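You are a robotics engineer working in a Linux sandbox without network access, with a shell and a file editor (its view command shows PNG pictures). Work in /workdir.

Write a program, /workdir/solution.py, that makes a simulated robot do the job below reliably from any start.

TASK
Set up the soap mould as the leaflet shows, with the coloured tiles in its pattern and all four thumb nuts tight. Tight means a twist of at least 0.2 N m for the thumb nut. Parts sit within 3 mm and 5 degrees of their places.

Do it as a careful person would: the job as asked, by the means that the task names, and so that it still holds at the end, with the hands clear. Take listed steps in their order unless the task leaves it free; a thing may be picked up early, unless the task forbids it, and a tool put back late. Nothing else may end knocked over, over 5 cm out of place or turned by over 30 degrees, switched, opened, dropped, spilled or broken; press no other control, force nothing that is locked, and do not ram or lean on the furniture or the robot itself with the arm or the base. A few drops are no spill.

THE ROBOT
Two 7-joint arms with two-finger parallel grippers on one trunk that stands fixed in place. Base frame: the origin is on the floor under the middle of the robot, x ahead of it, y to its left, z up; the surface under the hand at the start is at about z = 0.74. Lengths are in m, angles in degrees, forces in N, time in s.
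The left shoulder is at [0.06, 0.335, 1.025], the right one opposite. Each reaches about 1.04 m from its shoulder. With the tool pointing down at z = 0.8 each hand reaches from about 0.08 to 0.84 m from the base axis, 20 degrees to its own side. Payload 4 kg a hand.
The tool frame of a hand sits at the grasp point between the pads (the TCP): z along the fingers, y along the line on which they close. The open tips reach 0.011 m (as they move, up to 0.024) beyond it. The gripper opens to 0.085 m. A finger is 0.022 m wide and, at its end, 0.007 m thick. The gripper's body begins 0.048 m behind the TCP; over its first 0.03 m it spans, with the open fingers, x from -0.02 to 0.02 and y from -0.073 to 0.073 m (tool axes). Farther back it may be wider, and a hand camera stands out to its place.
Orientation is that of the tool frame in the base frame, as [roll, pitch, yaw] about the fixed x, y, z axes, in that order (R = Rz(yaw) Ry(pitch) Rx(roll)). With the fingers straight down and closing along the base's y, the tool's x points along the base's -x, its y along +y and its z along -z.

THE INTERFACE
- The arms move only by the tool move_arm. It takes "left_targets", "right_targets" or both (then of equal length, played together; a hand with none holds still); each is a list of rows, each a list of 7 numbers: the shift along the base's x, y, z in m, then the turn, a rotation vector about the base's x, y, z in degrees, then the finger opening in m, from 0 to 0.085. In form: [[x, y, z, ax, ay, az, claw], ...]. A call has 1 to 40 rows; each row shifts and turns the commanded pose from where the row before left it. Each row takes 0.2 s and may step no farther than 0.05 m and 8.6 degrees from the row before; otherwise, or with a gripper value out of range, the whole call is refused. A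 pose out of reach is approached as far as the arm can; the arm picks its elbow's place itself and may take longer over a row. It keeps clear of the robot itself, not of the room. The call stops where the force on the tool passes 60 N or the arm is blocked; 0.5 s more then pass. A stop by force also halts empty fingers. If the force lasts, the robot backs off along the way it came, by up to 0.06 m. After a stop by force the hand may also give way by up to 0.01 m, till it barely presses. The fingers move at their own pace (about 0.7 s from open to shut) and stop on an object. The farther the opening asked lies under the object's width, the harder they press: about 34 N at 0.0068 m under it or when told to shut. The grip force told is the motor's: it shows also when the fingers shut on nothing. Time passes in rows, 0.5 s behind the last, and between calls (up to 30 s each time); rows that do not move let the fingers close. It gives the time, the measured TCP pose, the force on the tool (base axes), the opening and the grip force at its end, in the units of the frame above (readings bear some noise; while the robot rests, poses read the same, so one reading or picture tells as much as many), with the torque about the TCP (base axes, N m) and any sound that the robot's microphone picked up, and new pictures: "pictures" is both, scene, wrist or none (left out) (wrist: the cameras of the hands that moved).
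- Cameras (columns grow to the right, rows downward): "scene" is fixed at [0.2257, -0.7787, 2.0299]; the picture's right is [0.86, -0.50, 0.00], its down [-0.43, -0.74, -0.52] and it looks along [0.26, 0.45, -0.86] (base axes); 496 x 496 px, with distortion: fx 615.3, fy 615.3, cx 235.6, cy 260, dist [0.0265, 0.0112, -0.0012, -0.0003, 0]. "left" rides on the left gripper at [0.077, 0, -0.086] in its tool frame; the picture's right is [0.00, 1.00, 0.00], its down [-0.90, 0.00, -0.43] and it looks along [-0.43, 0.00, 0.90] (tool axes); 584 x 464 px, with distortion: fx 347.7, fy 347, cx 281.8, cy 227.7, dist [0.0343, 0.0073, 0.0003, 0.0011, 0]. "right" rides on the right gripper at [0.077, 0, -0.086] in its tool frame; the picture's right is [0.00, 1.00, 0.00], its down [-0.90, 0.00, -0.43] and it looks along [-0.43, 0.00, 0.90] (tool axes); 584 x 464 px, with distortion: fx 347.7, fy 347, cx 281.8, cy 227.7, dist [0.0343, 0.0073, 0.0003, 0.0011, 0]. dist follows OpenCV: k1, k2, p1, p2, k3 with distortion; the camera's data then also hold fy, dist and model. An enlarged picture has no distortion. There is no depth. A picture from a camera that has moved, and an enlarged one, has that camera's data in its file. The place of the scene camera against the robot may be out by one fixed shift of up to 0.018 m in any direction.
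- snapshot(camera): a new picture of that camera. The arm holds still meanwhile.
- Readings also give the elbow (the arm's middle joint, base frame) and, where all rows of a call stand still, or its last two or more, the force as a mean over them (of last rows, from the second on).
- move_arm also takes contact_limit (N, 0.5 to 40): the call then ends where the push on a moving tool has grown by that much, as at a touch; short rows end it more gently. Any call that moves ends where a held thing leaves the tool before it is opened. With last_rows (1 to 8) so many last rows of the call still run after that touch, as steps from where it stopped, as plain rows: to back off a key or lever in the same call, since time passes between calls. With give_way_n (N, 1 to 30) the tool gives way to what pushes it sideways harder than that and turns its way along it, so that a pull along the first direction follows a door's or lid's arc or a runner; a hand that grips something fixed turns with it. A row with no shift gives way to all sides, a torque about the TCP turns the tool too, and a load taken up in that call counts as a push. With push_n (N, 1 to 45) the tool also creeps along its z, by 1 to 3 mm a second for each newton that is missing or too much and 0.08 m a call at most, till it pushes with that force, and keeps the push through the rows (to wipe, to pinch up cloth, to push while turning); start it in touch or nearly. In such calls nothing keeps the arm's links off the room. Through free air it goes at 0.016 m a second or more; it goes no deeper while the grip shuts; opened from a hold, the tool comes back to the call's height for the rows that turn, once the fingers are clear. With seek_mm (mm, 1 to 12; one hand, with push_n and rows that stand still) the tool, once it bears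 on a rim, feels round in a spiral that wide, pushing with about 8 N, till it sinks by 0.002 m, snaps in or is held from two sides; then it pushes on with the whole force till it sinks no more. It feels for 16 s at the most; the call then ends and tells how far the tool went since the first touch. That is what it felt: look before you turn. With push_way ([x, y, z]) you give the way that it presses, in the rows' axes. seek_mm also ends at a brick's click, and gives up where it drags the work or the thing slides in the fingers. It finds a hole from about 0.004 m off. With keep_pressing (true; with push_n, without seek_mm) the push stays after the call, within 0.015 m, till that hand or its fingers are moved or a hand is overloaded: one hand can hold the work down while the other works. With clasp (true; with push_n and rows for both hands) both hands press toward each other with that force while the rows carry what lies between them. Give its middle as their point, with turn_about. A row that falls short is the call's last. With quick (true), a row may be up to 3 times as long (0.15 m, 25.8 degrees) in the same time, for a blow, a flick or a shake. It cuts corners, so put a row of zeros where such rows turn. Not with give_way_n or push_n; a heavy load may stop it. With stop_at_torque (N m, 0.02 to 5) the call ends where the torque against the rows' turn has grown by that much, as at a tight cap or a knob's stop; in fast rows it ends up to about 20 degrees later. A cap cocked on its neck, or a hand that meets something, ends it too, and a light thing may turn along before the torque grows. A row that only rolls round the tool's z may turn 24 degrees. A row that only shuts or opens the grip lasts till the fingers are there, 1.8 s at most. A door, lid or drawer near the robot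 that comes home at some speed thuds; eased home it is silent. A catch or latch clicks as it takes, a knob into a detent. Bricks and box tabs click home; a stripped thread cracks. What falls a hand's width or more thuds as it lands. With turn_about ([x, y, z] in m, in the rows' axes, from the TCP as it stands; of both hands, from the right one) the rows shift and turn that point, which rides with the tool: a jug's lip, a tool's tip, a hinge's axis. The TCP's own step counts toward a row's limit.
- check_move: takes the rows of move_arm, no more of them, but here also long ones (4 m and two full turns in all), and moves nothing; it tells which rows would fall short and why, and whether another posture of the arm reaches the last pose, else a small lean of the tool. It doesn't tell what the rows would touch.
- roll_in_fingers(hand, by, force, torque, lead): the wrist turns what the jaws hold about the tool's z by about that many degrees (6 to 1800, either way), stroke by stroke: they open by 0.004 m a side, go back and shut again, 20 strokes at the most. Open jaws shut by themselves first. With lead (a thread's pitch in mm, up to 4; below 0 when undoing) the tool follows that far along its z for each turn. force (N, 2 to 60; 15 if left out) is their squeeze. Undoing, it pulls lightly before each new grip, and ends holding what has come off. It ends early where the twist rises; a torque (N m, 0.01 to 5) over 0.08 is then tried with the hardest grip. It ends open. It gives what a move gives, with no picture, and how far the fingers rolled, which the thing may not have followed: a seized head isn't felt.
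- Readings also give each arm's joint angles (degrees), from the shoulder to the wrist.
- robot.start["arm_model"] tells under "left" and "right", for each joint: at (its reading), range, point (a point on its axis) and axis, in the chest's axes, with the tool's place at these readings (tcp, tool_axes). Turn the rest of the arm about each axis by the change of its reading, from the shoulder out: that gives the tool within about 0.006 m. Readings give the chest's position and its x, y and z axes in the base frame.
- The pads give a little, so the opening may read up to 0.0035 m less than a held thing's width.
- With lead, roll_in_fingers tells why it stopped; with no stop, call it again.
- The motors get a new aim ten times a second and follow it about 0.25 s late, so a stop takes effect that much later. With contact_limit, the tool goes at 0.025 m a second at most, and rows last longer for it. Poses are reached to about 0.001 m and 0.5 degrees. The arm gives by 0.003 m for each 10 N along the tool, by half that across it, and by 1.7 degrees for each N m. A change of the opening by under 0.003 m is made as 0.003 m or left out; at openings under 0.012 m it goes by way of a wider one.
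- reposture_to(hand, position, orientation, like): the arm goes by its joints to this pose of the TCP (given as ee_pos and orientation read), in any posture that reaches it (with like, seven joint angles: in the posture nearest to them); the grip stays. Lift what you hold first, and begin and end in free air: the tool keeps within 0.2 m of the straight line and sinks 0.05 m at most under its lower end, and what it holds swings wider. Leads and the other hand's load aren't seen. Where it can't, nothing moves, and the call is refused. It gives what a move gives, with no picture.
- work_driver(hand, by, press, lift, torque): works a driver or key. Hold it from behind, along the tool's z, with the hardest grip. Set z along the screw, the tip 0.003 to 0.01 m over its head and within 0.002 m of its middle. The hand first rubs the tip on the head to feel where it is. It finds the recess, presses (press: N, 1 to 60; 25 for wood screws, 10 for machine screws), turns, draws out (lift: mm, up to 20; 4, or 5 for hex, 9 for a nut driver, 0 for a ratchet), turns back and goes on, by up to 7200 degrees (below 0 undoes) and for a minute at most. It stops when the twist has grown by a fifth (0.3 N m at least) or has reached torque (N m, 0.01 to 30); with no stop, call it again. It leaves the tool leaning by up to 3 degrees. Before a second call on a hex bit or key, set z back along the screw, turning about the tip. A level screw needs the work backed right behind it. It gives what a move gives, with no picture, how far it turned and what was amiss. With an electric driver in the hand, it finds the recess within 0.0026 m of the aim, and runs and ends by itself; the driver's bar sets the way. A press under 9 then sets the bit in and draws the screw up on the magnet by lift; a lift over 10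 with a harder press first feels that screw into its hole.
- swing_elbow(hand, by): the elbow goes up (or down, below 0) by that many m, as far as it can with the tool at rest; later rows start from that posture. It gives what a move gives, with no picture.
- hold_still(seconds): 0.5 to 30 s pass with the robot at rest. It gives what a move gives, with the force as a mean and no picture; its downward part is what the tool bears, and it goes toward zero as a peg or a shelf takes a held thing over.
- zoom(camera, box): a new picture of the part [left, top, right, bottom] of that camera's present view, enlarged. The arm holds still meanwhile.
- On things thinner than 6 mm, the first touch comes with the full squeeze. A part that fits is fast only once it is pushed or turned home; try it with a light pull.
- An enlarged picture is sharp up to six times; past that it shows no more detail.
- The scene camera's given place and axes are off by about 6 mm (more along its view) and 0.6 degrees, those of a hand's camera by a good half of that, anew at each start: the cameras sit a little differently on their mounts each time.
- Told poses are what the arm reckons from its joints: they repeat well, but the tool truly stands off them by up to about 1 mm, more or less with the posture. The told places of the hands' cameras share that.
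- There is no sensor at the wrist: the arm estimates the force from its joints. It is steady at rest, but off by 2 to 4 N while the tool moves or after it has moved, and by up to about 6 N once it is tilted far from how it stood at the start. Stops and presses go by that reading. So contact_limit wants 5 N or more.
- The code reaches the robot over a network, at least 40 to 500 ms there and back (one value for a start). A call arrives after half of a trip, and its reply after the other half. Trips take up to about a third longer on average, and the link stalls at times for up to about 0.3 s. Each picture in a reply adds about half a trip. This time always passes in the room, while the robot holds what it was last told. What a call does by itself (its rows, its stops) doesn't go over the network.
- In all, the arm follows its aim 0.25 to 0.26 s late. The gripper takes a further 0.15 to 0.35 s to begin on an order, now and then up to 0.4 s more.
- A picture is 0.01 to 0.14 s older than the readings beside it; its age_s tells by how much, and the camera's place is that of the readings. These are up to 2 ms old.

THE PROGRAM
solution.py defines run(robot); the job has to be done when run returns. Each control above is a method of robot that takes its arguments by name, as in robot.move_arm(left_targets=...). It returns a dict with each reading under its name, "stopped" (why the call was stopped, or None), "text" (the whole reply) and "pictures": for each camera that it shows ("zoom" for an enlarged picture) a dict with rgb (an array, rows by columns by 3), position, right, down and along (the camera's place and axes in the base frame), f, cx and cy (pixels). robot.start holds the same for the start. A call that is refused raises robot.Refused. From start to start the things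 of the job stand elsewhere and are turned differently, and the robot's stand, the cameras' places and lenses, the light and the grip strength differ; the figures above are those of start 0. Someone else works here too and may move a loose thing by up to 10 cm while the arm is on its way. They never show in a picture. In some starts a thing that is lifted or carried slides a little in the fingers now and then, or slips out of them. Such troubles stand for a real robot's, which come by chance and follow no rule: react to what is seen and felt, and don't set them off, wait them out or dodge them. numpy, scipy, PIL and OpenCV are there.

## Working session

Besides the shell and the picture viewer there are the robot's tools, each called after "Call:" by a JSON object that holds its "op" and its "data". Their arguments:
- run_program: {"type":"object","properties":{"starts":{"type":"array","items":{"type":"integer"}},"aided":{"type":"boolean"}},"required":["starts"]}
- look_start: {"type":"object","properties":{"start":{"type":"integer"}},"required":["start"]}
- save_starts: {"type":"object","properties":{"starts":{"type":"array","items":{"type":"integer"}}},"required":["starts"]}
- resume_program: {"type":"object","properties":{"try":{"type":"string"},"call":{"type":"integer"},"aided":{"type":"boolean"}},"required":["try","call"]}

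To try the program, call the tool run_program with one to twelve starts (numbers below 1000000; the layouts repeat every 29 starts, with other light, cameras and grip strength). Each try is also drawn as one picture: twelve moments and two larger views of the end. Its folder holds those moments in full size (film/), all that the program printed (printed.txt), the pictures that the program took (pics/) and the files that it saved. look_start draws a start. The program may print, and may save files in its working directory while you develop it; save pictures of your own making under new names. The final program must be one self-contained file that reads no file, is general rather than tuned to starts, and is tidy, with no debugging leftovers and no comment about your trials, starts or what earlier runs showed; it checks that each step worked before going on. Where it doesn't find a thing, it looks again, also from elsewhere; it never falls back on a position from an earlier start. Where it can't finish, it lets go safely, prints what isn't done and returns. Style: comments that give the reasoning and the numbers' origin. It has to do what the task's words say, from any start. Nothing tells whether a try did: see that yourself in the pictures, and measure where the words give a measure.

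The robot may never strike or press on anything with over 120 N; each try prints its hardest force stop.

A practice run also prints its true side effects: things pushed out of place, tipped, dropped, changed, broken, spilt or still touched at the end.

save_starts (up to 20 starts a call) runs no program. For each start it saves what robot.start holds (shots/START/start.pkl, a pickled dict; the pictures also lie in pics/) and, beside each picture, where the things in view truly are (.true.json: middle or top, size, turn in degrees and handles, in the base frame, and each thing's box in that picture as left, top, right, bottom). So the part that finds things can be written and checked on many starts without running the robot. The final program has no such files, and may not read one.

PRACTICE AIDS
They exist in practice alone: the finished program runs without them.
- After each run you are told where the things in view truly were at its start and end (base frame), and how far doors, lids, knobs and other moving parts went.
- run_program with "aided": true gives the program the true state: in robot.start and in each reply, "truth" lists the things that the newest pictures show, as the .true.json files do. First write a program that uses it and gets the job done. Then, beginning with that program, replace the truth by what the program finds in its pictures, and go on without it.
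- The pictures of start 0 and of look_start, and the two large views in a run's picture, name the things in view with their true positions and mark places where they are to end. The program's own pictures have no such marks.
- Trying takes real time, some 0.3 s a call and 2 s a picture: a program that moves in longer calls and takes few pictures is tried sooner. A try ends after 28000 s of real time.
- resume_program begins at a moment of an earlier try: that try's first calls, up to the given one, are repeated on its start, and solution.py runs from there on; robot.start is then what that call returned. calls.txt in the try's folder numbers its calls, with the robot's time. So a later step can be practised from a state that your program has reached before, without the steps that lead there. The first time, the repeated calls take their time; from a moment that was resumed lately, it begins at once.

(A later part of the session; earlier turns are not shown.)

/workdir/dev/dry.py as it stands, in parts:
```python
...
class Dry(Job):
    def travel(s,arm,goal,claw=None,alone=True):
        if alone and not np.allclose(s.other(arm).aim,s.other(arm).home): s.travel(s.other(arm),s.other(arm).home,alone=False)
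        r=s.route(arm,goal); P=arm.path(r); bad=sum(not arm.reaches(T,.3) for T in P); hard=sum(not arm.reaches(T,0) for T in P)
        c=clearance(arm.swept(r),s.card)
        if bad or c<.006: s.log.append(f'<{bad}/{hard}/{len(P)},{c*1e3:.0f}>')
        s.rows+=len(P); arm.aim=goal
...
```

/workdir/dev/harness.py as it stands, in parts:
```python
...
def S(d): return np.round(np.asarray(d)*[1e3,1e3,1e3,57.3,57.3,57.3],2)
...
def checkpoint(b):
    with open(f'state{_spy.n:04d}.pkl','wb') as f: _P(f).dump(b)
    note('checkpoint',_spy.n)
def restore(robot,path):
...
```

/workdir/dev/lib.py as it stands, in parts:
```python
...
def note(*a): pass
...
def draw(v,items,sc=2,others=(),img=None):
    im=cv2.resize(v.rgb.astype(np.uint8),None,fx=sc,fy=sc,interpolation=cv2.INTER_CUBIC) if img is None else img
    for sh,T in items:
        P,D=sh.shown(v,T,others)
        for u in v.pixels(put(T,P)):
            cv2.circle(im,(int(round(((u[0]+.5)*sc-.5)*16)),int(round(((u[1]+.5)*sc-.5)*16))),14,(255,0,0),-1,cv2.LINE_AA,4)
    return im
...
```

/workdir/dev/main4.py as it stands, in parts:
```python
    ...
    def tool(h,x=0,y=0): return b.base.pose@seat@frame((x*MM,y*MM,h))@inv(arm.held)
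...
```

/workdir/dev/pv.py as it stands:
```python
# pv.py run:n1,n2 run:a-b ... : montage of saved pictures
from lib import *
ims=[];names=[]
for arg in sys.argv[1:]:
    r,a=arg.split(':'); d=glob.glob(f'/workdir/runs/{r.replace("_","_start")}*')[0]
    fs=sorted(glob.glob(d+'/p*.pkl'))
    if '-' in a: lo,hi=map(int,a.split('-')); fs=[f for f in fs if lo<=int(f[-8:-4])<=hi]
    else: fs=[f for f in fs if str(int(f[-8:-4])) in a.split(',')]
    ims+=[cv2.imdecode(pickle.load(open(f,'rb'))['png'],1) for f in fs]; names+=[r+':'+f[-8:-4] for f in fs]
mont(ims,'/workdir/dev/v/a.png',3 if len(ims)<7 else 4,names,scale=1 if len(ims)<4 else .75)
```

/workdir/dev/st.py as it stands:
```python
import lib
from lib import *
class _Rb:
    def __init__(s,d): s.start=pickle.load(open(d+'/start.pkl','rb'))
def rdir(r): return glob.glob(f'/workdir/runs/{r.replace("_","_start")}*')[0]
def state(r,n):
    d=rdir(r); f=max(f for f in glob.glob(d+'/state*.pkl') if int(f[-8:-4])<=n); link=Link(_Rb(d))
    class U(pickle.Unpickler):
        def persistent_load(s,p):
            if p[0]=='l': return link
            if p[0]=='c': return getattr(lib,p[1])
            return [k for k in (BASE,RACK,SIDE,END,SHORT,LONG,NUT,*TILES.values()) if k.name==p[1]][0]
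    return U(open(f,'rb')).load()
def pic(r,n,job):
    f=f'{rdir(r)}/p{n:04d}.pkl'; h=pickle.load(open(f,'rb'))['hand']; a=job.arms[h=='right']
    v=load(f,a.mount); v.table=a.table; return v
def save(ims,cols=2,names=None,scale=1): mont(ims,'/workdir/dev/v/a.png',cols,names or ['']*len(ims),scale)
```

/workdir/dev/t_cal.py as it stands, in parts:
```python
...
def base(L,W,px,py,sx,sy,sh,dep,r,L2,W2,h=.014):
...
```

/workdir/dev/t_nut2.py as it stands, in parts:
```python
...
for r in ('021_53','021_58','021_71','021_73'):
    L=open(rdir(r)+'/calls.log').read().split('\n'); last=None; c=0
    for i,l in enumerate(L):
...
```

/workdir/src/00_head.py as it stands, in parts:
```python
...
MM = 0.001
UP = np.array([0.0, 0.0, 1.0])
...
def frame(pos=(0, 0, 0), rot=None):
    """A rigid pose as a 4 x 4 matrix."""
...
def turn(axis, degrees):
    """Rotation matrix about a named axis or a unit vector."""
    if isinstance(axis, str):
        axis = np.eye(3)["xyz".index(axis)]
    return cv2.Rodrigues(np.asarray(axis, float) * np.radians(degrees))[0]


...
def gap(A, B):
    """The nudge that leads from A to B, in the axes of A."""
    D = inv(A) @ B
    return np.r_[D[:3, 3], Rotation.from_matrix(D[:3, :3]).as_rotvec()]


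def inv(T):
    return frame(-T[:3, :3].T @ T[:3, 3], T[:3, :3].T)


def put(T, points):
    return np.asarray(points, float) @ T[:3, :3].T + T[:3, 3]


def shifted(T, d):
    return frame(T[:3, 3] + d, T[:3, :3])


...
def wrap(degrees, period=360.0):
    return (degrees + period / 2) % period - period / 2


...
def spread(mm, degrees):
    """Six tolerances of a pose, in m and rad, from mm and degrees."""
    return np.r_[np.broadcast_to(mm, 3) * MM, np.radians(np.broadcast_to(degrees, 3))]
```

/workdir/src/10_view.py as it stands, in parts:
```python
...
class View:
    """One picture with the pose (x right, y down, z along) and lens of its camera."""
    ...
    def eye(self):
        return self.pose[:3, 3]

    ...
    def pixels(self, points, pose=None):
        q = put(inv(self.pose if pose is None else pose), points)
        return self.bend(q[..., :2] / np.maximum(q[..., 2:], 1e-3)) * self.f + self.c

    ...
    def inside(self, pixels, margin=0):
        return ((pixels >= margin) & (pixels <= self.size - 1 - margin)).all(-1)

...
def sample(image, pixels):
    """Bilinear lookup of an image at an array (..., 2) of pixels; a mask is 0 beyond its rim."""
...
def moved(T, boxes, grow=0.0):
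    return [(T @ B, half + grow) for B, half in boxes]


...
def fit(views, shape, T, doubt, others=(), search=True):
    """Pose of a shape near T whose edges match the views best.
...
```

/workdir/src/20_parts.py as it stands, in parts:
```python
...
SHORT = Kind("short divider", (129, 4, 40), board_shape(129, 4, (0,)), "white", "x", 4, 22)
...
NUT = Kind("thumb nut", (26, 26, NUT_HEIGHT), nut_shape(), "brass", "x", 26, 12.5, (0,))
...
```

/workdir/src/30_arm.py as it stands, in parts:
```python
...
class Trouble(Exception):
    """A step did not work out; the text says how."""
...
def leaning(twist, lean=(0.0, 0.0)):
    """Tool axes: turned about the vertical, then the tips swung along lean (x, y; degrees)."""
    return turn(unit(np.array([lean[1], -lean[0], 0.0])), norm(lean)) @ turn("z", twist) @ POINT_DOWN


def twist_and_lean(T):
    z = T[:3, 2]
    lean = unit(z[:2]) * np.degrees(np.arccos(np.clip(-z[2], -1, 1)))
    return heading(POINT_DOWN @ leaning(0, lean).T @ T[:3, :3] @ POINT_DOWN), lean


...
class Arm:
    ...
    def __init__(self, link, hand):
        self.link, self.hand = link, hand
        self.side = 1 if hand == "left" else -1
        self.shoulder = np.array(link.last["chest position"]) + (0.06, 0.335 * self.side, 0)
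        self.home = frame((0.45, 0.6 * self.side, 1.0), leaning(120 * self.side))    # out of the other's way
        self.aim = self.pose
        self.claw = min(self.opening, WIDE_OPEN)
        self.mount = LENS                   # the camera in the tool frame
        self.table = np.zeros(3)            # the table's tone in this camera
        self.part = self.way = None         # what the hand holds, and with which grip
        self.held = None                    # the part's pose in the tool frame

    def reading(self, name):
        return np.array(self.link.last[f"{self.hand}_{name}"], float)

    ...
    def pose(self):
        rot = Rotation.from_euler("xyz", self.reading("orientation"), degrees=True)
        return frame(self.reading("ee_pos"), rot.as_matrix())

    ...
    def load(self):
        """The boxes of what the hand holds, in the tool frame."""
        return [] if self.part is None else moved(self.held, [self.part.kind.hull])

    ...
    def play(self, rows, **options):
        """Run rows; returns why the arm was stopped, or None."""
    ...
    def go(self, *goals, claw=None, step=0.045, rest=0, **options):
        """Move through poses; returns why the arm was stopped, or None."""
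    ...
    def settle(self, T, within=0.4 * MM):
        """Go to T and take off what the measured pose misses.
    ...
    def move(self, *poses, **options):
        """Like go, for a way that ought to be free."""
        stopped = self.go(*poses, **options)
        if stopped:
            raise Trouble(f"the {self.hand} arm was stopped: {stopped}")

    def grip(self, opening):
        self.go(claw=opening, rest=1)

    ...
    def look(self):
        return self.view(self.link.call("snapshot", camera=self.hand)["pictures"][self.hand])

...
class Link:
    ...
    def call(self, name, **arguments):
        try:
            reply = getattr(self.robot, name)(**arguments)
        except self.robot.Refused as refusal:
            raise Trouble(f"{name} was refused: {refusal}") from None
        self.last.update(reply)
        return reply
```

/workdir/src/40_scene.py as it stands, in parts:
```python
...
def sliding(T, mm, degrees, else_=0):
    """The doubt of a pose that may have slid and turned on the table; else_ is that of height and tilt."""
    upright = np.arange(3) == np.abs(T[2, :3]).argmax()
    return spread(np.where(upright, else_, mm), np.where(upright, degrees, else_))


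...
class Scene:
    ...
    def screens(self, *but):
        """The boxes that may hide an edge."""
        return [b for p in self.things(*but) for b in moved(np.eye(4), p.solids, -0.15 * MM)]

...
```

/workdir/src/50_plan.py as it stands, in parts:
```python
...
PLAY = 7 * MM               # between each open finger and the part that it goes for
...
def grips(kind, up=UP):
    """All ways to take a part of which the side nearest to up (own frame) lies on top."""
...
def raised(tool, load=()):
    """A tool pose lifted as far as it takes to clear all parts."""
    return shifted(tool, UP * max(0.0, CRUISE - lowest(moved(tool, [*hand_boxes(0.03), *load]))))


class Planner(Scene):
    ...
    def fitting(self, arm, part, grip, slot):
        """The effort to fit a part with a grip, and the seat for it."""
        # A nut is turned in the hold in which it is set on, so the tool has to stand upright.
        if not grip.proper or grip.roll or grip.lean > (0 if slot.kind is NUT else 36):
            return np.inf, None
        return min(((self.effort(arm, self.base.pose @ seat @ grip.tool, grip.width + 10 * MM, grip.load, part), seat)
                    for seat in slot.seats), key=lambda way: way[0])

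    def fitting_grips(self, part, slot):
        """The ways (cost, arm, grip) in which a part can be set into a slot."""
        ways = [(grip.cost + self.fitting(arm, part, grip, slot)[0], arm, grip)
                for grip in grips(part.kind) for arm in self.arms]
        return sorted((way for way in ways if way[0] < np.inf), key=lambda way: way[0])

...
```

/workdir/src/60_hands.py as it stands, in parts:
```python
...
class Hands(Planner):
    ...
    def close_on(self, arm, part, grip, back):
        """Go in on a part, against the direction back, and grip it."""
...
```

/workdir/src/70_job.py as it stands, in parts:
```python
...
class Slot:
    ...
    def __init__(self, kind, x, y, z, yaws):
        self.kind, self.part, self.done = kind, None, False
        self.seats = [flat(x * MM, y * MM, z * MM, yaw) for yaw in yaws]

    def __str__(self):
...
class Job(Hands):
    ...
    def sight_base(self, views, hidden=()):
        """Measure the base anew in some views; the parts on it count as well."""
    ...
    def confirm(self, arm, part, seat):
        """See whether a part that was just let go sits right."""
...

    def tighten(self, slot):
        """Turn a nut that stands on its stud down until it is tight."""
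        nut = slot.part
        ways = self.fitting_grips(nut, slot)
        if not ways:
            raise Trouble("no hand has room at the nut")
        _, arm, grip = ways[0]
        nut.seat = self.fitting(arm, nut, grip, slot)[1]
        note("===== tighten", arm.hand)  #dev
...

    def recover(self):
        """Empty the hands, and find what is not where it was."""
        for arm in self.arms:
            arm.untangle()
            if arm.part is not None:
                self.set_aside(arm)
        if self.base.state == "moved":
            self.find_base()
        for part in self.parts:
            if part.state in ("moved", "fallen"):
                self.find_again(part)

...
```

View /workdir/dev/v/a.png

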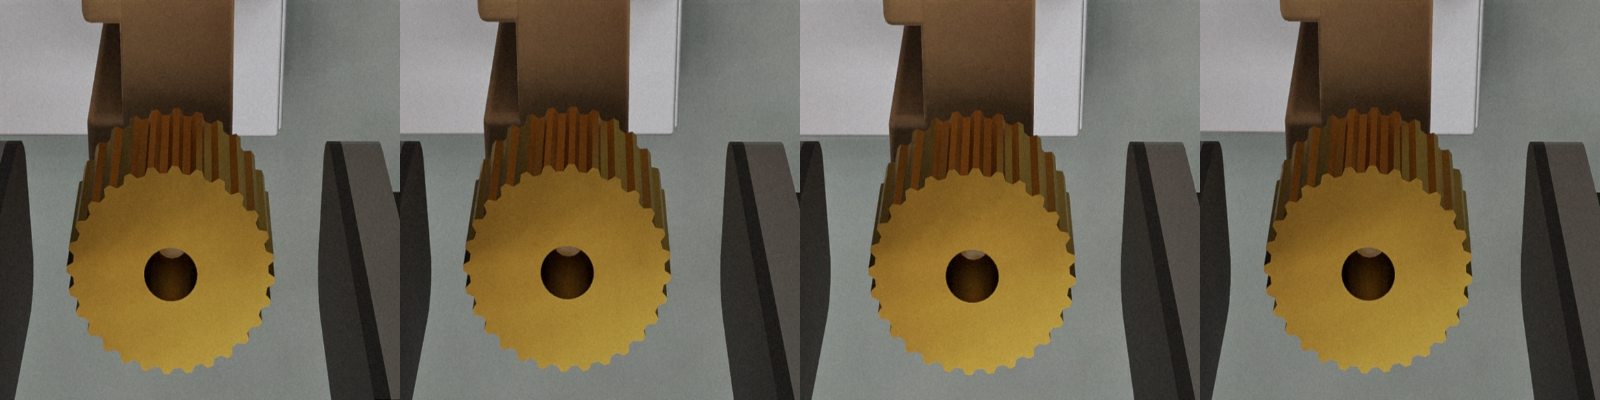

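```bash
cd /workdir/dev; cat > t_knurl.py <<'E'
from st import *
ims=[]
for r in sys.argv[1:]:
    ns=[int(l.split()[0]) for l in open(rdir(r)+'/calls.log') if ' zoom ' in l and l[0].isdigit()]
    job=state(r,ns[0]); out=[]
    for n in ns:
        p=pickle.load(open(f'{rdir(r)}/p{n:04d}.pkl','rb')); p['rgb']=cv2.imdecode(p['png'],1)
        v=View(p,frame(p['position'],np.c_[p['right'],p['down'],p['along']]))
        nut=[q for q in job.parts if q.kind is NUT and q.seat is not None][0]
        T=nut.pose; g=v.log[...,0]
        # rectify at top level
        xs=np.arange(-30,30,.1); X,Y=np.meshgrid(xs,xs); px=v.pixels(put(T,np.stack([X,Y,15+0*X],-1)*MM))
        im=sample(v.rgb,px); G=cv2.GaussianBlur(np.log(im+25).sum(2),(0,0),1.5)
        hole=(np.hypot(X,Y)<4.6)*1.0; inner=np.hypot(X,Y)<3.3; ker=np.where(inner,-1/inner.sum(),hole/(hole.sum()-inner.sum()))[250:350,250:350]
        c=cv2.filter2D(G,-1,ker.astype(np.float32))[180:420,180:420]; cy,cx=np.array(np.unravel_index(c.argmax(),c.shape))+180
        a=np.arange(1120)*np.pi/560; b=None
        for dx in range(-8,9,2):
          for dy in range(-8,9,2):
            for R in range(116,136,2):
                prof=sample(G,np.c_[cx+dx+R*np.cos(a),cy+dy+R*np.sin(a)]); F=np.fft.rfft(prof)[28]
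                if b is None or abs(F)>b[0]: b=abs(F),np.degrees(np.angle(F))/28,R
        # reference: long straight edges
        im2=np.log(sample(v.rgb,v.pixels(put(T,np.stack([X,Y,0*X],-1)*MM)))+25).sum(2); im2=cv2.GaussianBlur(im2,(0,0),2); gy,gx=np.gradient(im2)
        m=(np.hypot(gx,gy)>0.02)&v.inside(v.pixels(put(T,np.stack([X,Y,0*X],-1)*MM)),10); ang=wrap(np.degrees(np.arctan2(gy,gx)),90)[m]; ang=ang[np.abs(ang)<6]
        out.append((n,round(float(b[1]),1),round(float(np.median(ang)),1)))
        if r==sys.argv[1]: ims.append(im[cy-150:cy+150,cx-150:cx+150].astype(np.uint8))
    print(r,out)
save(ims,7,scale=.8)
E
python t_knurl.py 022_55 022_53
```

```text
022_55 [(82, 3.1, 0.1), (91, 3.2, -0.0), (100, 3.0, -0.0), (109, 2.9, 0.2), (118, 3.0, 0.0), (127, 3.3, 0.1), (136, 4.2, 0.2), (165, -3.9, 0.1), (186, -2.6, 0.1), (207, -1.2, 0.1), (236, -0.5, -0.1), (257, 0.8, 0.2), (278, 2.2, 0.0)]
022_53 [(78, 1.8, 0.1), (87, 1.2, 0.3), (96, -0.1, 0.1), (105, 0.2, -0.0), (114, 0.3, 0.1), (123, 4.0, 0.1), (132, 4.0, -0.1), (161, 4.4, 0.0), (182, 4.5, 0.1), (203, 4.1, 0.2), (232, 2.7, 0.4), (253, 1.5, 0.2), (274, 0.5, 0.5)]
```

View /workdir/dev/v/a.png

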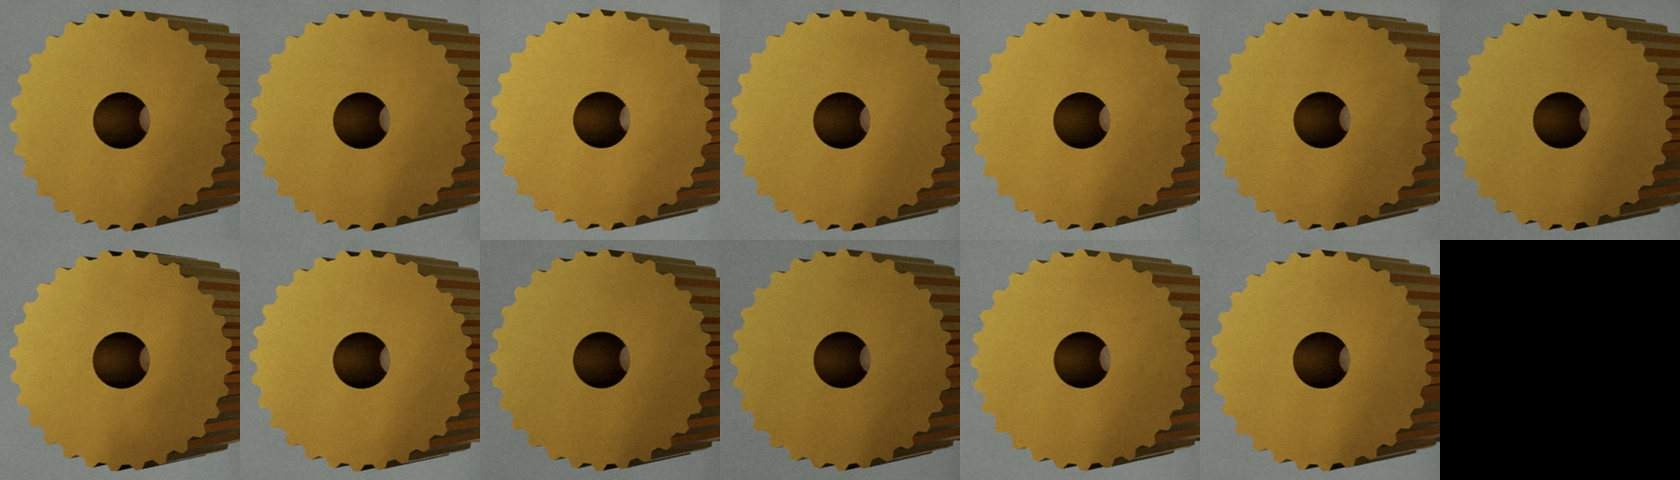

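```bash
cd /workdir
cat > dev/main6.py <<'E'

def run(robot):
    job=restore(robot,'/workdir/runs/022_start55/state0078.pkl'); nut=[s for s in job.slots if s.kind is NUT and s.part][0]
    part=nut.part; _,arm,grip=job.fitting_grips(part,nut)[0]
    T=job.base.pose@job.fitting(arm,part,grip,nut)[1]@grip.tool
    job.travel(arm,raised(T),0.04); job.sight_base([arm.look()]); T=job.base.pose@job.fitting(arm,part,grip,nut)[1]@grip.tool
    checkpoint(job)
    yaw=lambda: float(arm.reading('orientation')[2])
    def sweep(n,claw,tq,d=3):
        y=yaw(); st=arm.play([[0,0,0,0,0,-d,claw]]*n,stop_at_torque=tq)
        return round(wrap(y-yaw())) if st else '-'
    def zoom(): arm.link.call('zoom',camera=arm.hand,box=[222,240,342,360])
    def back(P,c): arm.aim=arm.pose; arm.go(P,claw=c,rest=1)
    back(T,.034); zoom()
    for tq in (.04,.06,.08,.1,.13,.16):
        r=[]
        for k in range(6): r.append(sweep(10,.034,tq)); back(T,.034)
        note('free',tq,r)
    for tq in (.2,.25,.3,.35,.4,.45):
        r=[]
        for k in range(6): arm.grip(0); r.append(sweep(10,0,tq)); arm.grip(.034); back(T,.034)
        note('grip',tq,r); zoom()
    for d in (1,8,16):
        for k in range(3):
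            arm.grip(0); sweep(10 if d==1 else 5,0,2,d); arm.grip(.034); back(T,.034)
        zoom()
    back(raised(T),.04)
E
dev/mk dev/main6.py
```

```text
(no output)
```

Call:
{"op": "resume_program", "data": {"try": "022_start55", "call": 78}}

```text
start 55: the program ran to its end; ended at 903 s after 266 calls; force stops 0; side effects: none; picture: runs/023_start55/film.png
truly, at the start (base frame, m): soap mould base middle [0.46, 0.049, 0.772], turned 172.0 degrees; mould tile middle [0.602, -0.113, 0.749], turned 107.0 degrees; mould tile middle [0.26, -0.392, 0.749], turned -90.0 degrees; mould tile middle [0.588, -0.316, 0.749], turned -108.0 degrees; mould tile middle [0.316, -0.25, 0.749], turned 136.0 degrees; mould tile middle [0.429, -0.239, 0.749], turned -57.0 degrees; mould tile middle [0.477, -0.112, 0.749], turned -90.0 degrees; mould tile middle [0.282, -0.141, 0.749], turned -170.0 degrees; mould tile middle [0.374, -0.12, 0.749], turned -109.0 degrees; grooved side middle [0.278, 0.174, 0.76], turned -89.0 degrees; grooved side middle [0.343, 0.394, 0.76], turned -95.0 degrees; end board middle [0.506, 0.485, 0.764], turned 146.0 degrees; end board middle [0.541, 0.379, 0.768], turned -75.0 degrees; short divider middle [0.552, 0.339, 0.768], turned 15.0 degrees; short divider middle [0.562, 0.298, 0.768], turned 15.0 degrees; short divider middle [0.573, 0.257, 0.768], turned 15.0 degrees
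truly, at the end (base frame, m): soap mould base middle [0.459, 0.049, 0.772], turned 172.0 degrees; mould tile middle [0.602, -0.113, 0.749], turned 107.0 degrees; mould tile middle [0.26, -0.392, 0.749], turned -90.0 degrees; mould tile middle [0.588, -0.316, 0.749], turned -108.0 degrees; mould tile middle [0.316, -0.25, 0.749], turned 136.0 degrees; mould tile middle [0.429, -0.239, 0.749], turned -57.0 degrees; mould tile middle [0.477, -0.112, 0.749], turned -90.0 degrees; mould tile middle [0.282, -0.141, 0.749], turned -170.0 degrees; mould tile middle [0.374, -0.12, 0.749], turned -109.0 degrees; grooved side middle [0.449, -0.021, 0.775], turned 172.0 degrees; grooved side middle [0.343, 0.394, 0.76], turned -95.0 degrees; end board middle [0.541, 0.379, 0.768], turned -75.0 degrees; short divider middle [0.552, 0.339, 0.768], turned 15.0 degrees; short divider middle [0.562, 0.298, 0.768], turned 15.0 degrees; short divider middle [0.573, 0.257, 0.768], turned 15.0 degrees; long divider middle [0.459, 0.315, 0.768], turned -75.0 degrees
```

```bash
cd /workdir; grep "# free\|# grip" runs/023_start55/calls.log; cd dev; python t_knurl.py 023_55
```

```text
   # free 0.04 [3, 6, 2, 3, '-', '-']
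   # free 0.06 [2, 23, 4, 24, '-', 8]
   # free 0.08 ['-', 12, 2, '-', '-', 15]
   # free 0.1 [8, '-', 16, 30, '-', '-']
   # free 0.13 ['-', '-', 6, '-', 29, '-']
   # free 0.16 [13, '-', 8, '-', '-', 22]
   # grip 0.2 [23, '-', 6, '-', 4, 6]
   # grip 0.25 [12, '-', 5, 20, 20, 6]
   # grip 0.3 [9, '-', 10, 9, 8, 7]
   # grip 0.35 ['-', 8, 10, '-', 9, 10]
   # grip 0.4 [10, 12, 11, '-', 12, '-']
   # grip 0.45 ['-', '-', '-', 12, 15, '-']
023_55 [(4, 3.2, 0.1), (101, 3.6, -0.1), (126, 4.7, 0.2), (151, 5.1, 0.1), (176, 6.1, 0.1), (201, -5.6, 0.1), (226, -4.2, 0.1), (239, -4.1, 0.0), (252, -3.8, 0.1), (265, -3.3, 0.0)]
```

```bash
cd /workdir
python - <<'E'
s=open('src/70_job.py').read()
a=s.index('    def tighten(self'); b=s.index('    def recover(self')
s=s[:a]+'''    def wring(self, arm, tool):
        """Turn a nut on with the hardest grip; returns whether it proved tight.

        The wrist's torque reading swings by about 0.1 N m, so a single stop at 0.3 proves
        little, but three do. The last strokes go on until the pads slip or 0.45 is read."""
        def stroke(limit):
            arm.aim = arm.pose
            arm.move(tool, rest=1)
            arm.grip(0.0)
            stopped = arm.go(*(tool @ frame(rot=turn("z", a)) for a in range(3, 37, 3)), stop_at_torque=limit)
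            arm.grip(NUT.width + 2 * PLAY)
            note("stroke", limit, bool(stopped))  #dev
            return bool(stopped)

        stops = []
        while stops.count(True) < 3:
            stops.append(stroke(0.3))
            if stops.count(False) == 3:
                return False
        for _ in range(3):
            stroke(0.45)
        return True

    def tighten(self, slot):
        """Turn a nut that stands on its stud down until it is tight."""
        nut = slot.part
        ways = self.fitting_grips(nut, slot)
        if not ways:
            raise Trouble("no hand has room at the nut")
        _, arm, grip = ways[0]
        nut.seat = self.fitting(arm, nut, grip, slot)[1]
        note("===== tighten", arm.hand)  #dev
        self.travel(arm, raised(self.base.pose @ nut.seat @ grip.tool), grip.opening)
        self.sight_base([arm.look()], moved(np.eye(4), nut.bulk, 5 * MM))
        try:
            self.close_on(arm, nut, grip, UP)
        except Trouble:
            slot.part, nut.seat, nut.state = None, None, "fallen"
            raise
        arm.part, tool, tight = None, nut.pose @ grip.tool, False
        arm.grip(grip.opening)
        for _ in range(6):
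            # The hand follows the thread down by up to 2.5 mm, and its tips must stay off the side.
            arm.aim = arm.pose
            arm.settle(frame(tool[:3, 3] + 0.0025 * UP, leaning(twist_and_lean(arm.pose)[0])), 0.6 * MM)
            reply = arm.link.call("roll_in_fingers", hand=arm.hand, by=900, force=15, torque=0.25, lead=1.0)
            slot.rolled += reply["fingers rolled"]
            note("rolled", reply["fingers rolled"], bool(reply["stopped"]), S(gap(tool, arm.pose)))  #dev
            # It takes six turns; after that a weak grip may slip without the rise being felt.
            if (reply["stopped"] or slot.rolled > 2400) and (tight := self.wring(arm, tool)):
                break
        arm.aim = arm.pose
        arm.move(raised(shifted(arm.aim, UP * 0.06)), rest=1)
        slot.done = self.confirm(arm, nut, nut.seat) and tight
        if not slot.done:
            raise Trouble("the nut is not tight yet")

'''+s[b:]
s=s.replace("        self.kind, self.part, self.done = kind, None, False\n","        self.kind, self.part, self.done = kind, None, False\n        self.rolled = 0     # degrees that a nut has been turned by\n")
open('src/70_job.py','w').write(s)
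E
grep -n "TROUBLE" runs/021_start{53,55,58}/calls.log | grep -v nut | cut -c1-60; for s in 53 55 58; do awk '/^[0-9]/{n=$1} /TROUBLE/&&!/nut/{printf "%s ",n}' runs/021_start$s/calls.log; echo; done
```

```text
runs/021_start53/calls.log:608:   # TROUBLE the short divide
runs/021_start53/calls.log:655:   # TROUBLE the short divide
runs/021_start53/calls.log:715:   # TROUBLE the short divide
runs/021_start55/calls.log:187:   # TROUBLE the pink tile sl
runs/021_start55/calls.log:209:   # TROUBLE the pink tile is
runs/021_start58/calls.log:515:   # TROUBLE the fingers met 
runs/021_start58/calls.log:549:   # TROUBLE the fingers met 
runs/021_start58/calls.log:579:   # TROUBLE the fingers met 
320 349 385 
78 92 
269 290 309 
```

```bash
cd /workdir; dev/lg 021_53 296 352 175 | grep -v "^[0-9]* t=[0-9.]* {left: 2}\|flips\|snapshot" | cut -c1-150
```

```text
   # base [0.33, 0.33, 0.44, 0.0, 0.0, 0.08] 0.9131 2658
   # seated short divider [0.63, 0.51, -0.11, 0.35, -0.27, 0.05] 0.9823 226
   # checkpoint 296
   # ===== pick short divider left 0 True 0.004
297 t=569.0 {left: 11} -> [0.6473, 0.4028, 0.8589] [-180.0, 0.1, -5.0] F[-2.0, -0.6, -0.6] w0.0175 g0.1 
   # sight [-5.28, 4.35, 0.0, 0.0, 0.0, 0.64] [0.92]
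299 t=570.1 {left: 1} -> [0.6424, 0.4071, 0.8256] [180.0, -0.1, -4.0] F[-1.6, -0.2, -0.8] w0.0175 g0.0  
300 t=572.2 {left: 1, contact_limit: 10} -> [0.6423, 0.4068, 0.7891] [180.0, 0.0, -4.0] F[-1.2, -2.3, 0.5] w0.0175 g0.1  
301 t=573.5 {left: 1} -> [0.6422, 0.4068, 0.7892] [180.0, 0.0, -4.0] F[-1.2, -2.3, 0.6] w0.0042 g40.8 
   # grip 0.0042 [-0.06, 0.31, 1.02, -0.0, 0.0, -0.35]
302 t=574.7 {left: 3} -> [0.6425, 0.4072, 0.8101] [180.0, 0.0, -4.0] F[-1.2, -2.7, 0.0] w0.0042 g40.2  
303 t=578.5 {left: 16} -> [0.4932, 0.099, 0.8762] [179.6, -0.1, -82.7] F[-0.1, 0.8, -1.4] w0.0042 g40.3 
   # base [-0.15, -0.03, -0.13, 0.0, 0.0, -0.04] 0.9269 1299
309 t=586.7 {left: 15, contact_limit: 7} -> [0.4915, 0.0987, 0.8357] [-179.9, -0.4, -82.2] F[0.7, 0.8, 4.6] w0.0042 g40.0  
   # land False -0.6871 [0.7, 0.8, 4.6]
310 t=591.8 {left: 22} -> [0.4944, 0.0992, 0.835] [-179.9, -0.7, -82.5] F[-1.7, 1.3, 5.8] w0.0042 g40.5  
   # swept -1.38 2.97 [-1.7, 1.3, 5.8]
311 t=593.2 {left: 9, contact_limit: 10} -> [0.4939, 0.0989, 0.831] [-179.8, -0.9, -82.8] F[-1.4, 0.3, 2.4] w0.0042 g40.2 stopped in row 4 (left hand)
   # bottom True 34.62 [-1.4, 0.3, 2.4]
312 t=595.3 {left: 7} -> [0.4931, 0.0994, 0.8754] [180.0, 1.0, -82.2] F[-1.7, -2.7, 0.0] w0.0042 g40.6 
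   # base [-0.2, -0.02, -0.19, 0.0, 0.0, 0.06] 0.9138 1311
318 t=603.3 {left: 14, contact_limit: 7} -> [0.4916, 0.0985, 0.8331] [-179.8, 0.0, -82.7] F[-1.0, -1.7, 0.6] w0.0042 g40.2  
   # land False -3.1 [-1.0, -1.7, 0.6]
319 t=609.5 {left: 28} -> [0.4931, 0.099, 0.8322] [-179.9, -0.3, -82.9] F[-1.1, 1.9, 2.9] w0.0042 g40.0  
   # swept -4.0 0.8157 [-1.1, 1.9, 2.9]
320 t=610.8 {left: 8, contact_limit: 10} -> [0.4938, 0.0994, 0.8316] [-180.0, -0.5, -82.7] F[-1.9, 0.0, 2.7] w0.0042 g40.3 stopped in row 3 (left hand
   # bottom True 35.4 [-1.9, 0.0, 2.7]
   # TROUBLE the short divider does not go in
   # set down short divider [0.46, 0.26, 0.74] 0.0
321 t=614.9 {left: 17} -> [0.4603, 0.2601, 0.8757] [-179.9, 0.4, -0.1] F[-2.2, -2.4, -0.4] w0.0042 g40.4 
323 t=618.9 {left: 11, contact_limit: 8} -> [0.4607, 0.2593, 0.7821] [-179.9, 1.1, 0.3] F[0.0, 2.5, -0.2] w0.0042 g40.0 stopped in row 11 (left hand):
   # touch [0.76, 0.7, -0.9, 0.1, -1.1, -0.3]
324 t=620.1 {left: 1} -> [0.4604, 0.2592, 0.7829] [-179.7, 0.6, 0.3] F[0.0, 1.9, -0.7] w0.0179 g0.1 
325 t=621.3 {left: 3} -> [0.4602, 0.2596, 0.8592] [-179.8, 0.5, 0.3] F[-2.8, -1.6, -0.8] w0.0179 g0.0  
   # stands [-0.01, 6.65, 0.0, 0.0, 0.0, -1.19] 0.0594
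327 t=625.5 {left: 16} -> [0.5286, 0.311, 1.0019] [-165.2, -2.5, 89.3] F[-2.8, -1.2, 1.1] w0.0851 g0.1 
328 t=626.9 swing_elbow {hand: left, by: 0.3} -> [0.5286, 0.3111, 1.0021] [-165.2, -2.5, 89.3] F[-2.0, -1.6, 1.1] w0.0851 g0.1  {left hand out of reac
   # elbow [8.8, 35.0, 10.3, 67.8, -3.2, 92.4, -88.9] [3.95, 35.08, 0.0, 67.42, 1.58, 92.43, -93.72]
330 t=631.2 {left: 17} -> [0.576, 0.2267, 0.9875] [174.6, 14.5, -30.4] F[-2.8, -1.2, -0.5] w0.0851 g0.1 
332 t=635.7 {left: 18} -> [0.4818, 0.2271, 1.011] [170.3, -11.6, -149.0] F[-1.1, -0.7, -0.2] w0.0851 g0.0 
333 t=638.1 swing_elbow {hand: left, by: 0.3} -> [0.4816, 0.2263, 1.0113] [170.3, -11.6, -149.0] F[-2.1, -0.2, -0.4] w0.0851 g0.1  {left hand out of r
   # elbow [9.1, 30.2, -6.5, 74.4, 1.7, 90.5, 134.6] [13.66, 30.12, 0.0, 74.35, -1.11, 90.57, 136.47]
   #   found short divider 0.9226 0.9739 [0.47, 0.25, 0.74]
335 t=641.0 {left: 5} -> [0.4933, 0.252, 0.8966] [170.3, -11.6, -149.0] F[-1.3, -0.8, -1.0] w0.0851 g0.1 
337 t=645.5 {left: 18} -> [0.5177, 0.2517, 0.8902] [174.4, 14.1, -30.9] F[-2.1, 0.5, 0.9] w0.0851 g0.0 
338 t=646.8 swing_elbow {hand: left, by: 0.3} -> [0.5178, 0.2514, 0.8906] [174.4, 14.0, -30.9] F[-0.8, 0.4, -0.4] w0.0851 g0.1  {left hand out of reac
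   # elbow [18.4, 40.6, 15.6, 80.0, -9.3, 75.9, 28.7] [10.12, 40.38, 0.0, 79.32, -0.34, 75.35, 20.23]
340 t=651.3 {left: 18} -> [0.5046, 0.2724, 0.8954] [-165.2, -2.3, 89.9] F[-1.6, -1.5, 0.0] w0.0851 g0.0 
341 t=652.9 swing_elbow {hand: left, by: 0.3} -> [0.5049, 0.2726, 0.8953] [-165.1, -2.4, 89.8] F[-3.2, -0.3, 0.2] w0.0851 g0.1  {left hand out of reac
   # elbow [23.2, 39.6, 27.0, 83.7, -14.8, 75.8, -84.0] [8.15, 38.16, 0.0, 82.74, 0.27, 74.18, -98.37]
   # inspect short divider [0.57, 0.0, -0.2, 0.0, -0.02, -0.0] 0.9688 [0.0, -1.0, 0.0, 0.742]
   # inspect short divider [0.0, 0.0, -0.0, 0.0, -0.01, 0.0] 0.9686 [0.0, -1.0, 0.0, 0.742]
   # ===== pick short divider right 0 False 0.04
343 t=660.4 {left: 23} -> [0.4495, 0.5998, 1.0003] [-179.8, 0.0, -60.0] F[0.5, -1.3, -1.1] w0.0851 g0.0 
344 t=666.6 {right: 28} -> [0.4124, 0.263, 0.8588] [179.8, 0.1, 1.8] F[-1.4, 1.5, -2.6] w0.0543 g0.2 
   # sight [0.35, -0.0, -0.93, -0.0, 0.33, -0.0] [1.0]
346 t=667.9 {right: 2} -> [0.4143, 0.2634, 0.798] [-179.8, -0.1, 1.3] F[-1.3, 0.1, -1.6] w0.0543 g0.1  
347 t=670.0 {right: 1, contact_limit: 10} -> [0.4136, 0.2622, 0.7641] [-179.8, -0.2, 1.3] F[-0.9, 1.5, -1.2] w0.0543 g0.1  
348 t=671.7 {right: 1} -> [0.4144, 0.262, 0.7677] [-180.0, 0.0, 1.4] F[-2.3, 3.6, 0.0] w0.0 g35.0 stopped in row 1 (right hand): the held thing left t
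   # grip 0.0 [0.7, 0.76, -4.32, -0.0, -0.0, 0.03]
349 t=673.4 {right: 1} -> [0.4143, 0.262, 0.7679] [-180.0, -0.1, 1.4] F[-2.3, 3.9, -1.0] w0.0543 g0.1 
   # TROUBLE the short divider is not between the fingers
350 t=681.1 {right: 35} -> [0.4495, -0.5996, 0.9989] [-179.9, -0.2, 59.6] F[-0.7, 1.3, -2.3] w0.0543 g0.1 
351 t=684.9 {left: 16} -> [0.4879, 0.2235, 1.0119] [170.4, -11.5, -149.0] F[-1.6, -1.2, 1.1] w0.0851 g0.1 
352 t=686.1 swing_elbow {hand: left, by: 0.3} -> [0.488, 0.2236, 1.0121] [170.4, -11.5, -149.0] F[-1.2, -1.5, 1.8] w0.0851 g0.0  {left hand out of rea
   # elbow [-0.7, 33.1, -24.7, 72.4, 9.9, 91.9, 126.9] [13.78, 30.93, 0.0, 72.78, -1.15, 91.18, 136.32]
```

```bash
cd /workdir/dev; python pv.py 021_53:298,304,326,345; ../dev/lg 021_53 370 400 150 | grep -A3 "=====\|# grip" | grep -v snapshot | cut -c1-150 | head -24
```

```text
   # grip 0.0399 [-0.58, 0.16, -0.42, -0.1, 0.1, 0.1]
372 t=725.3 {left: 3} -> [0.52, 0.2595, 0.7842] [179.9, -0.2, 10.6] F[-2.4, -1.7, -0.9] w0.0399 g43.7  
   # set down short divider [0.46, 0.24, 0.74] 0.0
373 t=727.6 {left: 8} -> [0.5114, 0.2599, 0.8583] [-179.7, 0.1, 0.2] F[-1.0, 0.5, -1.5] w0.0399 g43.1 
--
   # ===== pick short divider right 0 False 0.04
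379 t=739.4 {left: 12} -> [0.4498, 0.6005, 0.9996] [180.0, 0.1, -60.2] F[0.6, -1.3, -0.9] w0.0543 g0.1 
380 t=745.6 {right: 28} -> [0.4368, 0.2594, 0.8583] [179.8, -0.2, 0.4] F[-1.1, 1.5, -1.2] w0.0543 g0.0 
--
   # grip 0.0 [0.46, 0.03, -0.32, 0.2, -0.4, 0.1]
385 t=751.9 {right: 1} -> [0.4384, 0.2593, 0.7639] [-179.8, 0.3, 0.0] F[-2.7, -0.1, -1.5] w0.0543 g0.0 
   # TROUBLE the short divider is not between the fingers
386 t=759.3 {right: 33} -> [0.4493, -0.5998, 0.9984] [179.8, 0.2, 59.7] F[-1.8, 1.1, -0.4] w0.0543 g0.1 
```

View /workdir/dev/v/a.png

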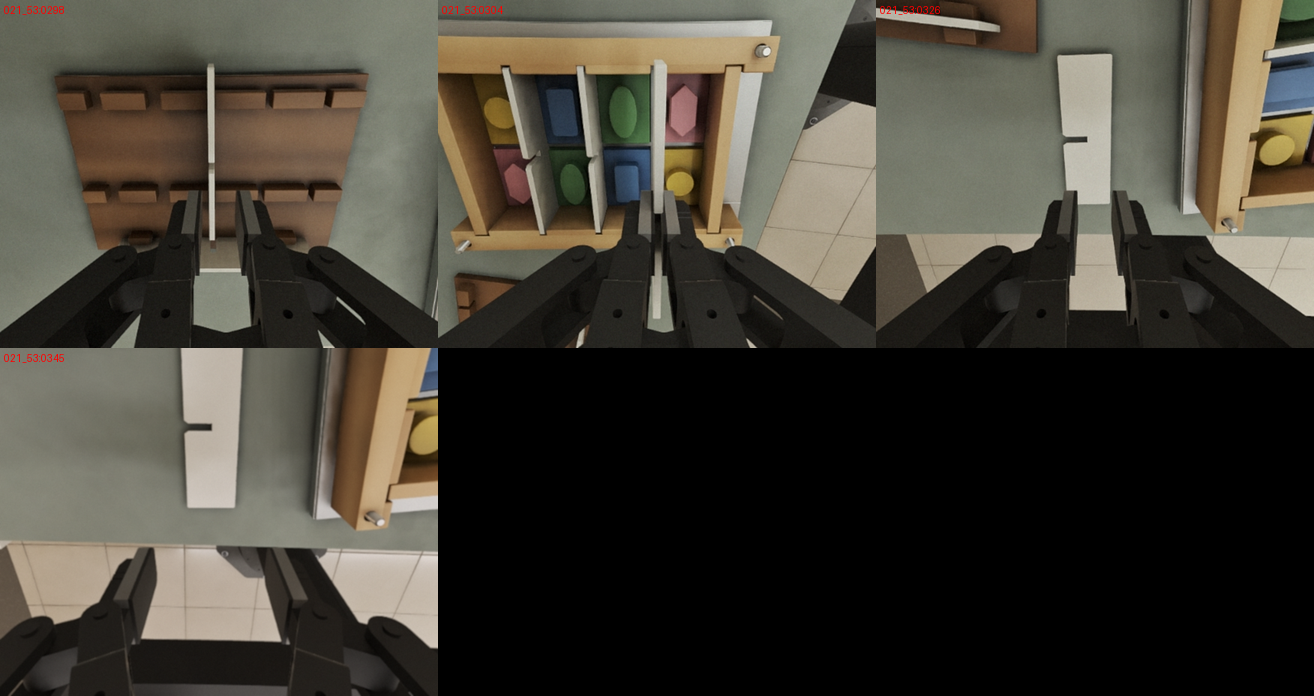

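```bash
cd /workdir/dev; cat > t_div.py <<'E'
from st import *
r='021_53'; job=state(r,298); p=[p for p in job.parts if p.kind is SHORT and p.seat is None][0]
v=pic(r,298,job); T,s,n=fit([v],SHORT.shape,p.pose,sliding(p.pose,5,3),job.screens(p)); print(S(gap(p.pose,T)),s,n)
T2,s,n=fit([v],SHORT.shape,T,sliding(p.pose,5,3),job.screens(p)); print(S(gap(p.pose,T2)),s,n)
g=[g for g in grips(SHORT) if g.proper and not g.lean and not g.roll]
w=pic(r,304,job); H=min((w.tool@inv(x.tool) for x in g[:2]),key=lambda H:0)
H2,s,n=fit([w],SHORT.shape,H,spread((8,1,6),(1,3,1))); print(S(gap(H,H2)),s,n)
a=draw(v,[(SHORT.shape,T)],3)[150:1050,690:990]; b=draw(w,[(SHORT.shape,H)],3)[180:1350,730:1030]; c=draw(w,[(SHORT.shape,H2)],3)[180:1350,730:1030]
im=np.zeros((1170,900,3),np.uint8); im[:900,:300]=a; im[:,300:600]=b; im[:,600:]=c
cv2.imwrite('v/a.png',np.rot90(im)[...,::-1])
E
python t_div.py; grep -A4 "pick short\|pick long\|pick end\|pick groo" ../runs/021_start*/calls.log | grep sight | sed 's/.*start//; s/.calls.log-   # sight//; s/0.0, 0.0, 0.0,//' | tr '\n' ';' | cut -c1-2400
```

```text
[-5.28  4.35  0.    0.    0.    0.64] 0.9230769230769231 104
[0.21 4.42 0.   0.   0.   0.54] 1.0 104
[-5.77  0.2   0.76  0.23  0.07  0.03] 0.9852941176470589 68
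53 [0.06, 0.5,  -0.12] [1.0, 0.71];53 [-0.95, -0.1,  0.02] [1.0];53 [-0.26, -0.05, 0.0, -0.0, -0.0, 0.0] [0.99];53 [0.47, -0.01,  -0.01] [1.0];53 [1.06, 4.08,  0.24] [0.93];53 [-5.28, 4.35,  0.64] [0.92];53 [0.35, -0.0, -0.93, -0.0, 0.33, -0.0] [1.0];53 [-0.1, 0.0, -0.08, 0.0, -0.09, -0.0] [0.89];53 [1.27, 0.0, -0.39, -0.0, 0.28, 0.0] [1.0];53 [0.16, 0.0, 0.24, 0.0, 0.05, 0.0] [0.97];53 [-0.85, 0.0, -0.34, 0.0, -0.21, 0.0] [0.98];54 [0.18, -0.31,  -0.16] [1.0, 0.69];54 [0.27, 0.53,  -0.1] [0.98, 0.69];54 [0.68, 1.12, - 0.01] [1.0];54 [-0.81, 0.09, 0.0, 0.0, -0.0, 0.02] [1.0];54 [-0.26, -0.23,  -0.14] [1.0];54 [-0.45, -0.39,  -0.08] [1.0];54 [-0.91, -0.34,  -0.01] [0.98];55 [-0.79, -0.56,  -0.1] [0.99, 0.67];55 [-0.91, -0.07, -0.0, 0.0, -0.0, -0.09] [1.0];55 [-1.41, -0.69,  -0.17] [0.91];55 [-0.52, -1.56,  0.05] [0.99];55 [-0.52, -1.64,  0.08] [1.0];55 [-0.31, -1.47,  0.26] [0.97];55 [-1.05, 0.47,  0.1] [1.0];58 [0.8, 0.22,  -0.05] [0.99, 0.71];58 [-0.81, -0.09, 0.0, -0.0, 0.0, 0.17] [0.97];58 [0.46, -0.06, 0.0, -0.0, 0.0, -0.04] [0.99];58 [0.51, -0.33, 0.0, -0.0, -0.0, 0.09] [0.97];58 [0.58, -0.29, 0.0, -0.0, 0.0, -0.12] [0.97];58 [0.39, 0.42,  -0.06] [1.0];58 [0.24, 0.43,  -0.07] [1.0];58 [-0.44, -0.05,  -0.03] [1.0];71 [-0.88, 0.01,  0.0] [0.99, 0.7];71 [0.47, -0.08, -0.0, -0.0, -0.0, -0.06] [1.0];71 [0.16, 0.51,  -0.1] [0.98];71 [0.13, 0.86,  -0.15] [0.98];71 [0.38, -0.13,  -0.01] [1.0];73 [2.25, -1.16,  -0.21] [0.98, 0.7];73 [0.15, 0.52,  0.14] [0.97];73 [-0.22, 0.0, -0.21, -0.0, -0.05, 0.0] [0.89];73 [-0.19, 0.0, -0.77, 0.0, -0.04, 0.0] [0.9];73 [-0.82, -1.01,  -0.02] [0.76];73 [-0.55, -0.99,  0.04] [0.73];73 [-0.61, -1.15,  0.57] [0.81];
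```

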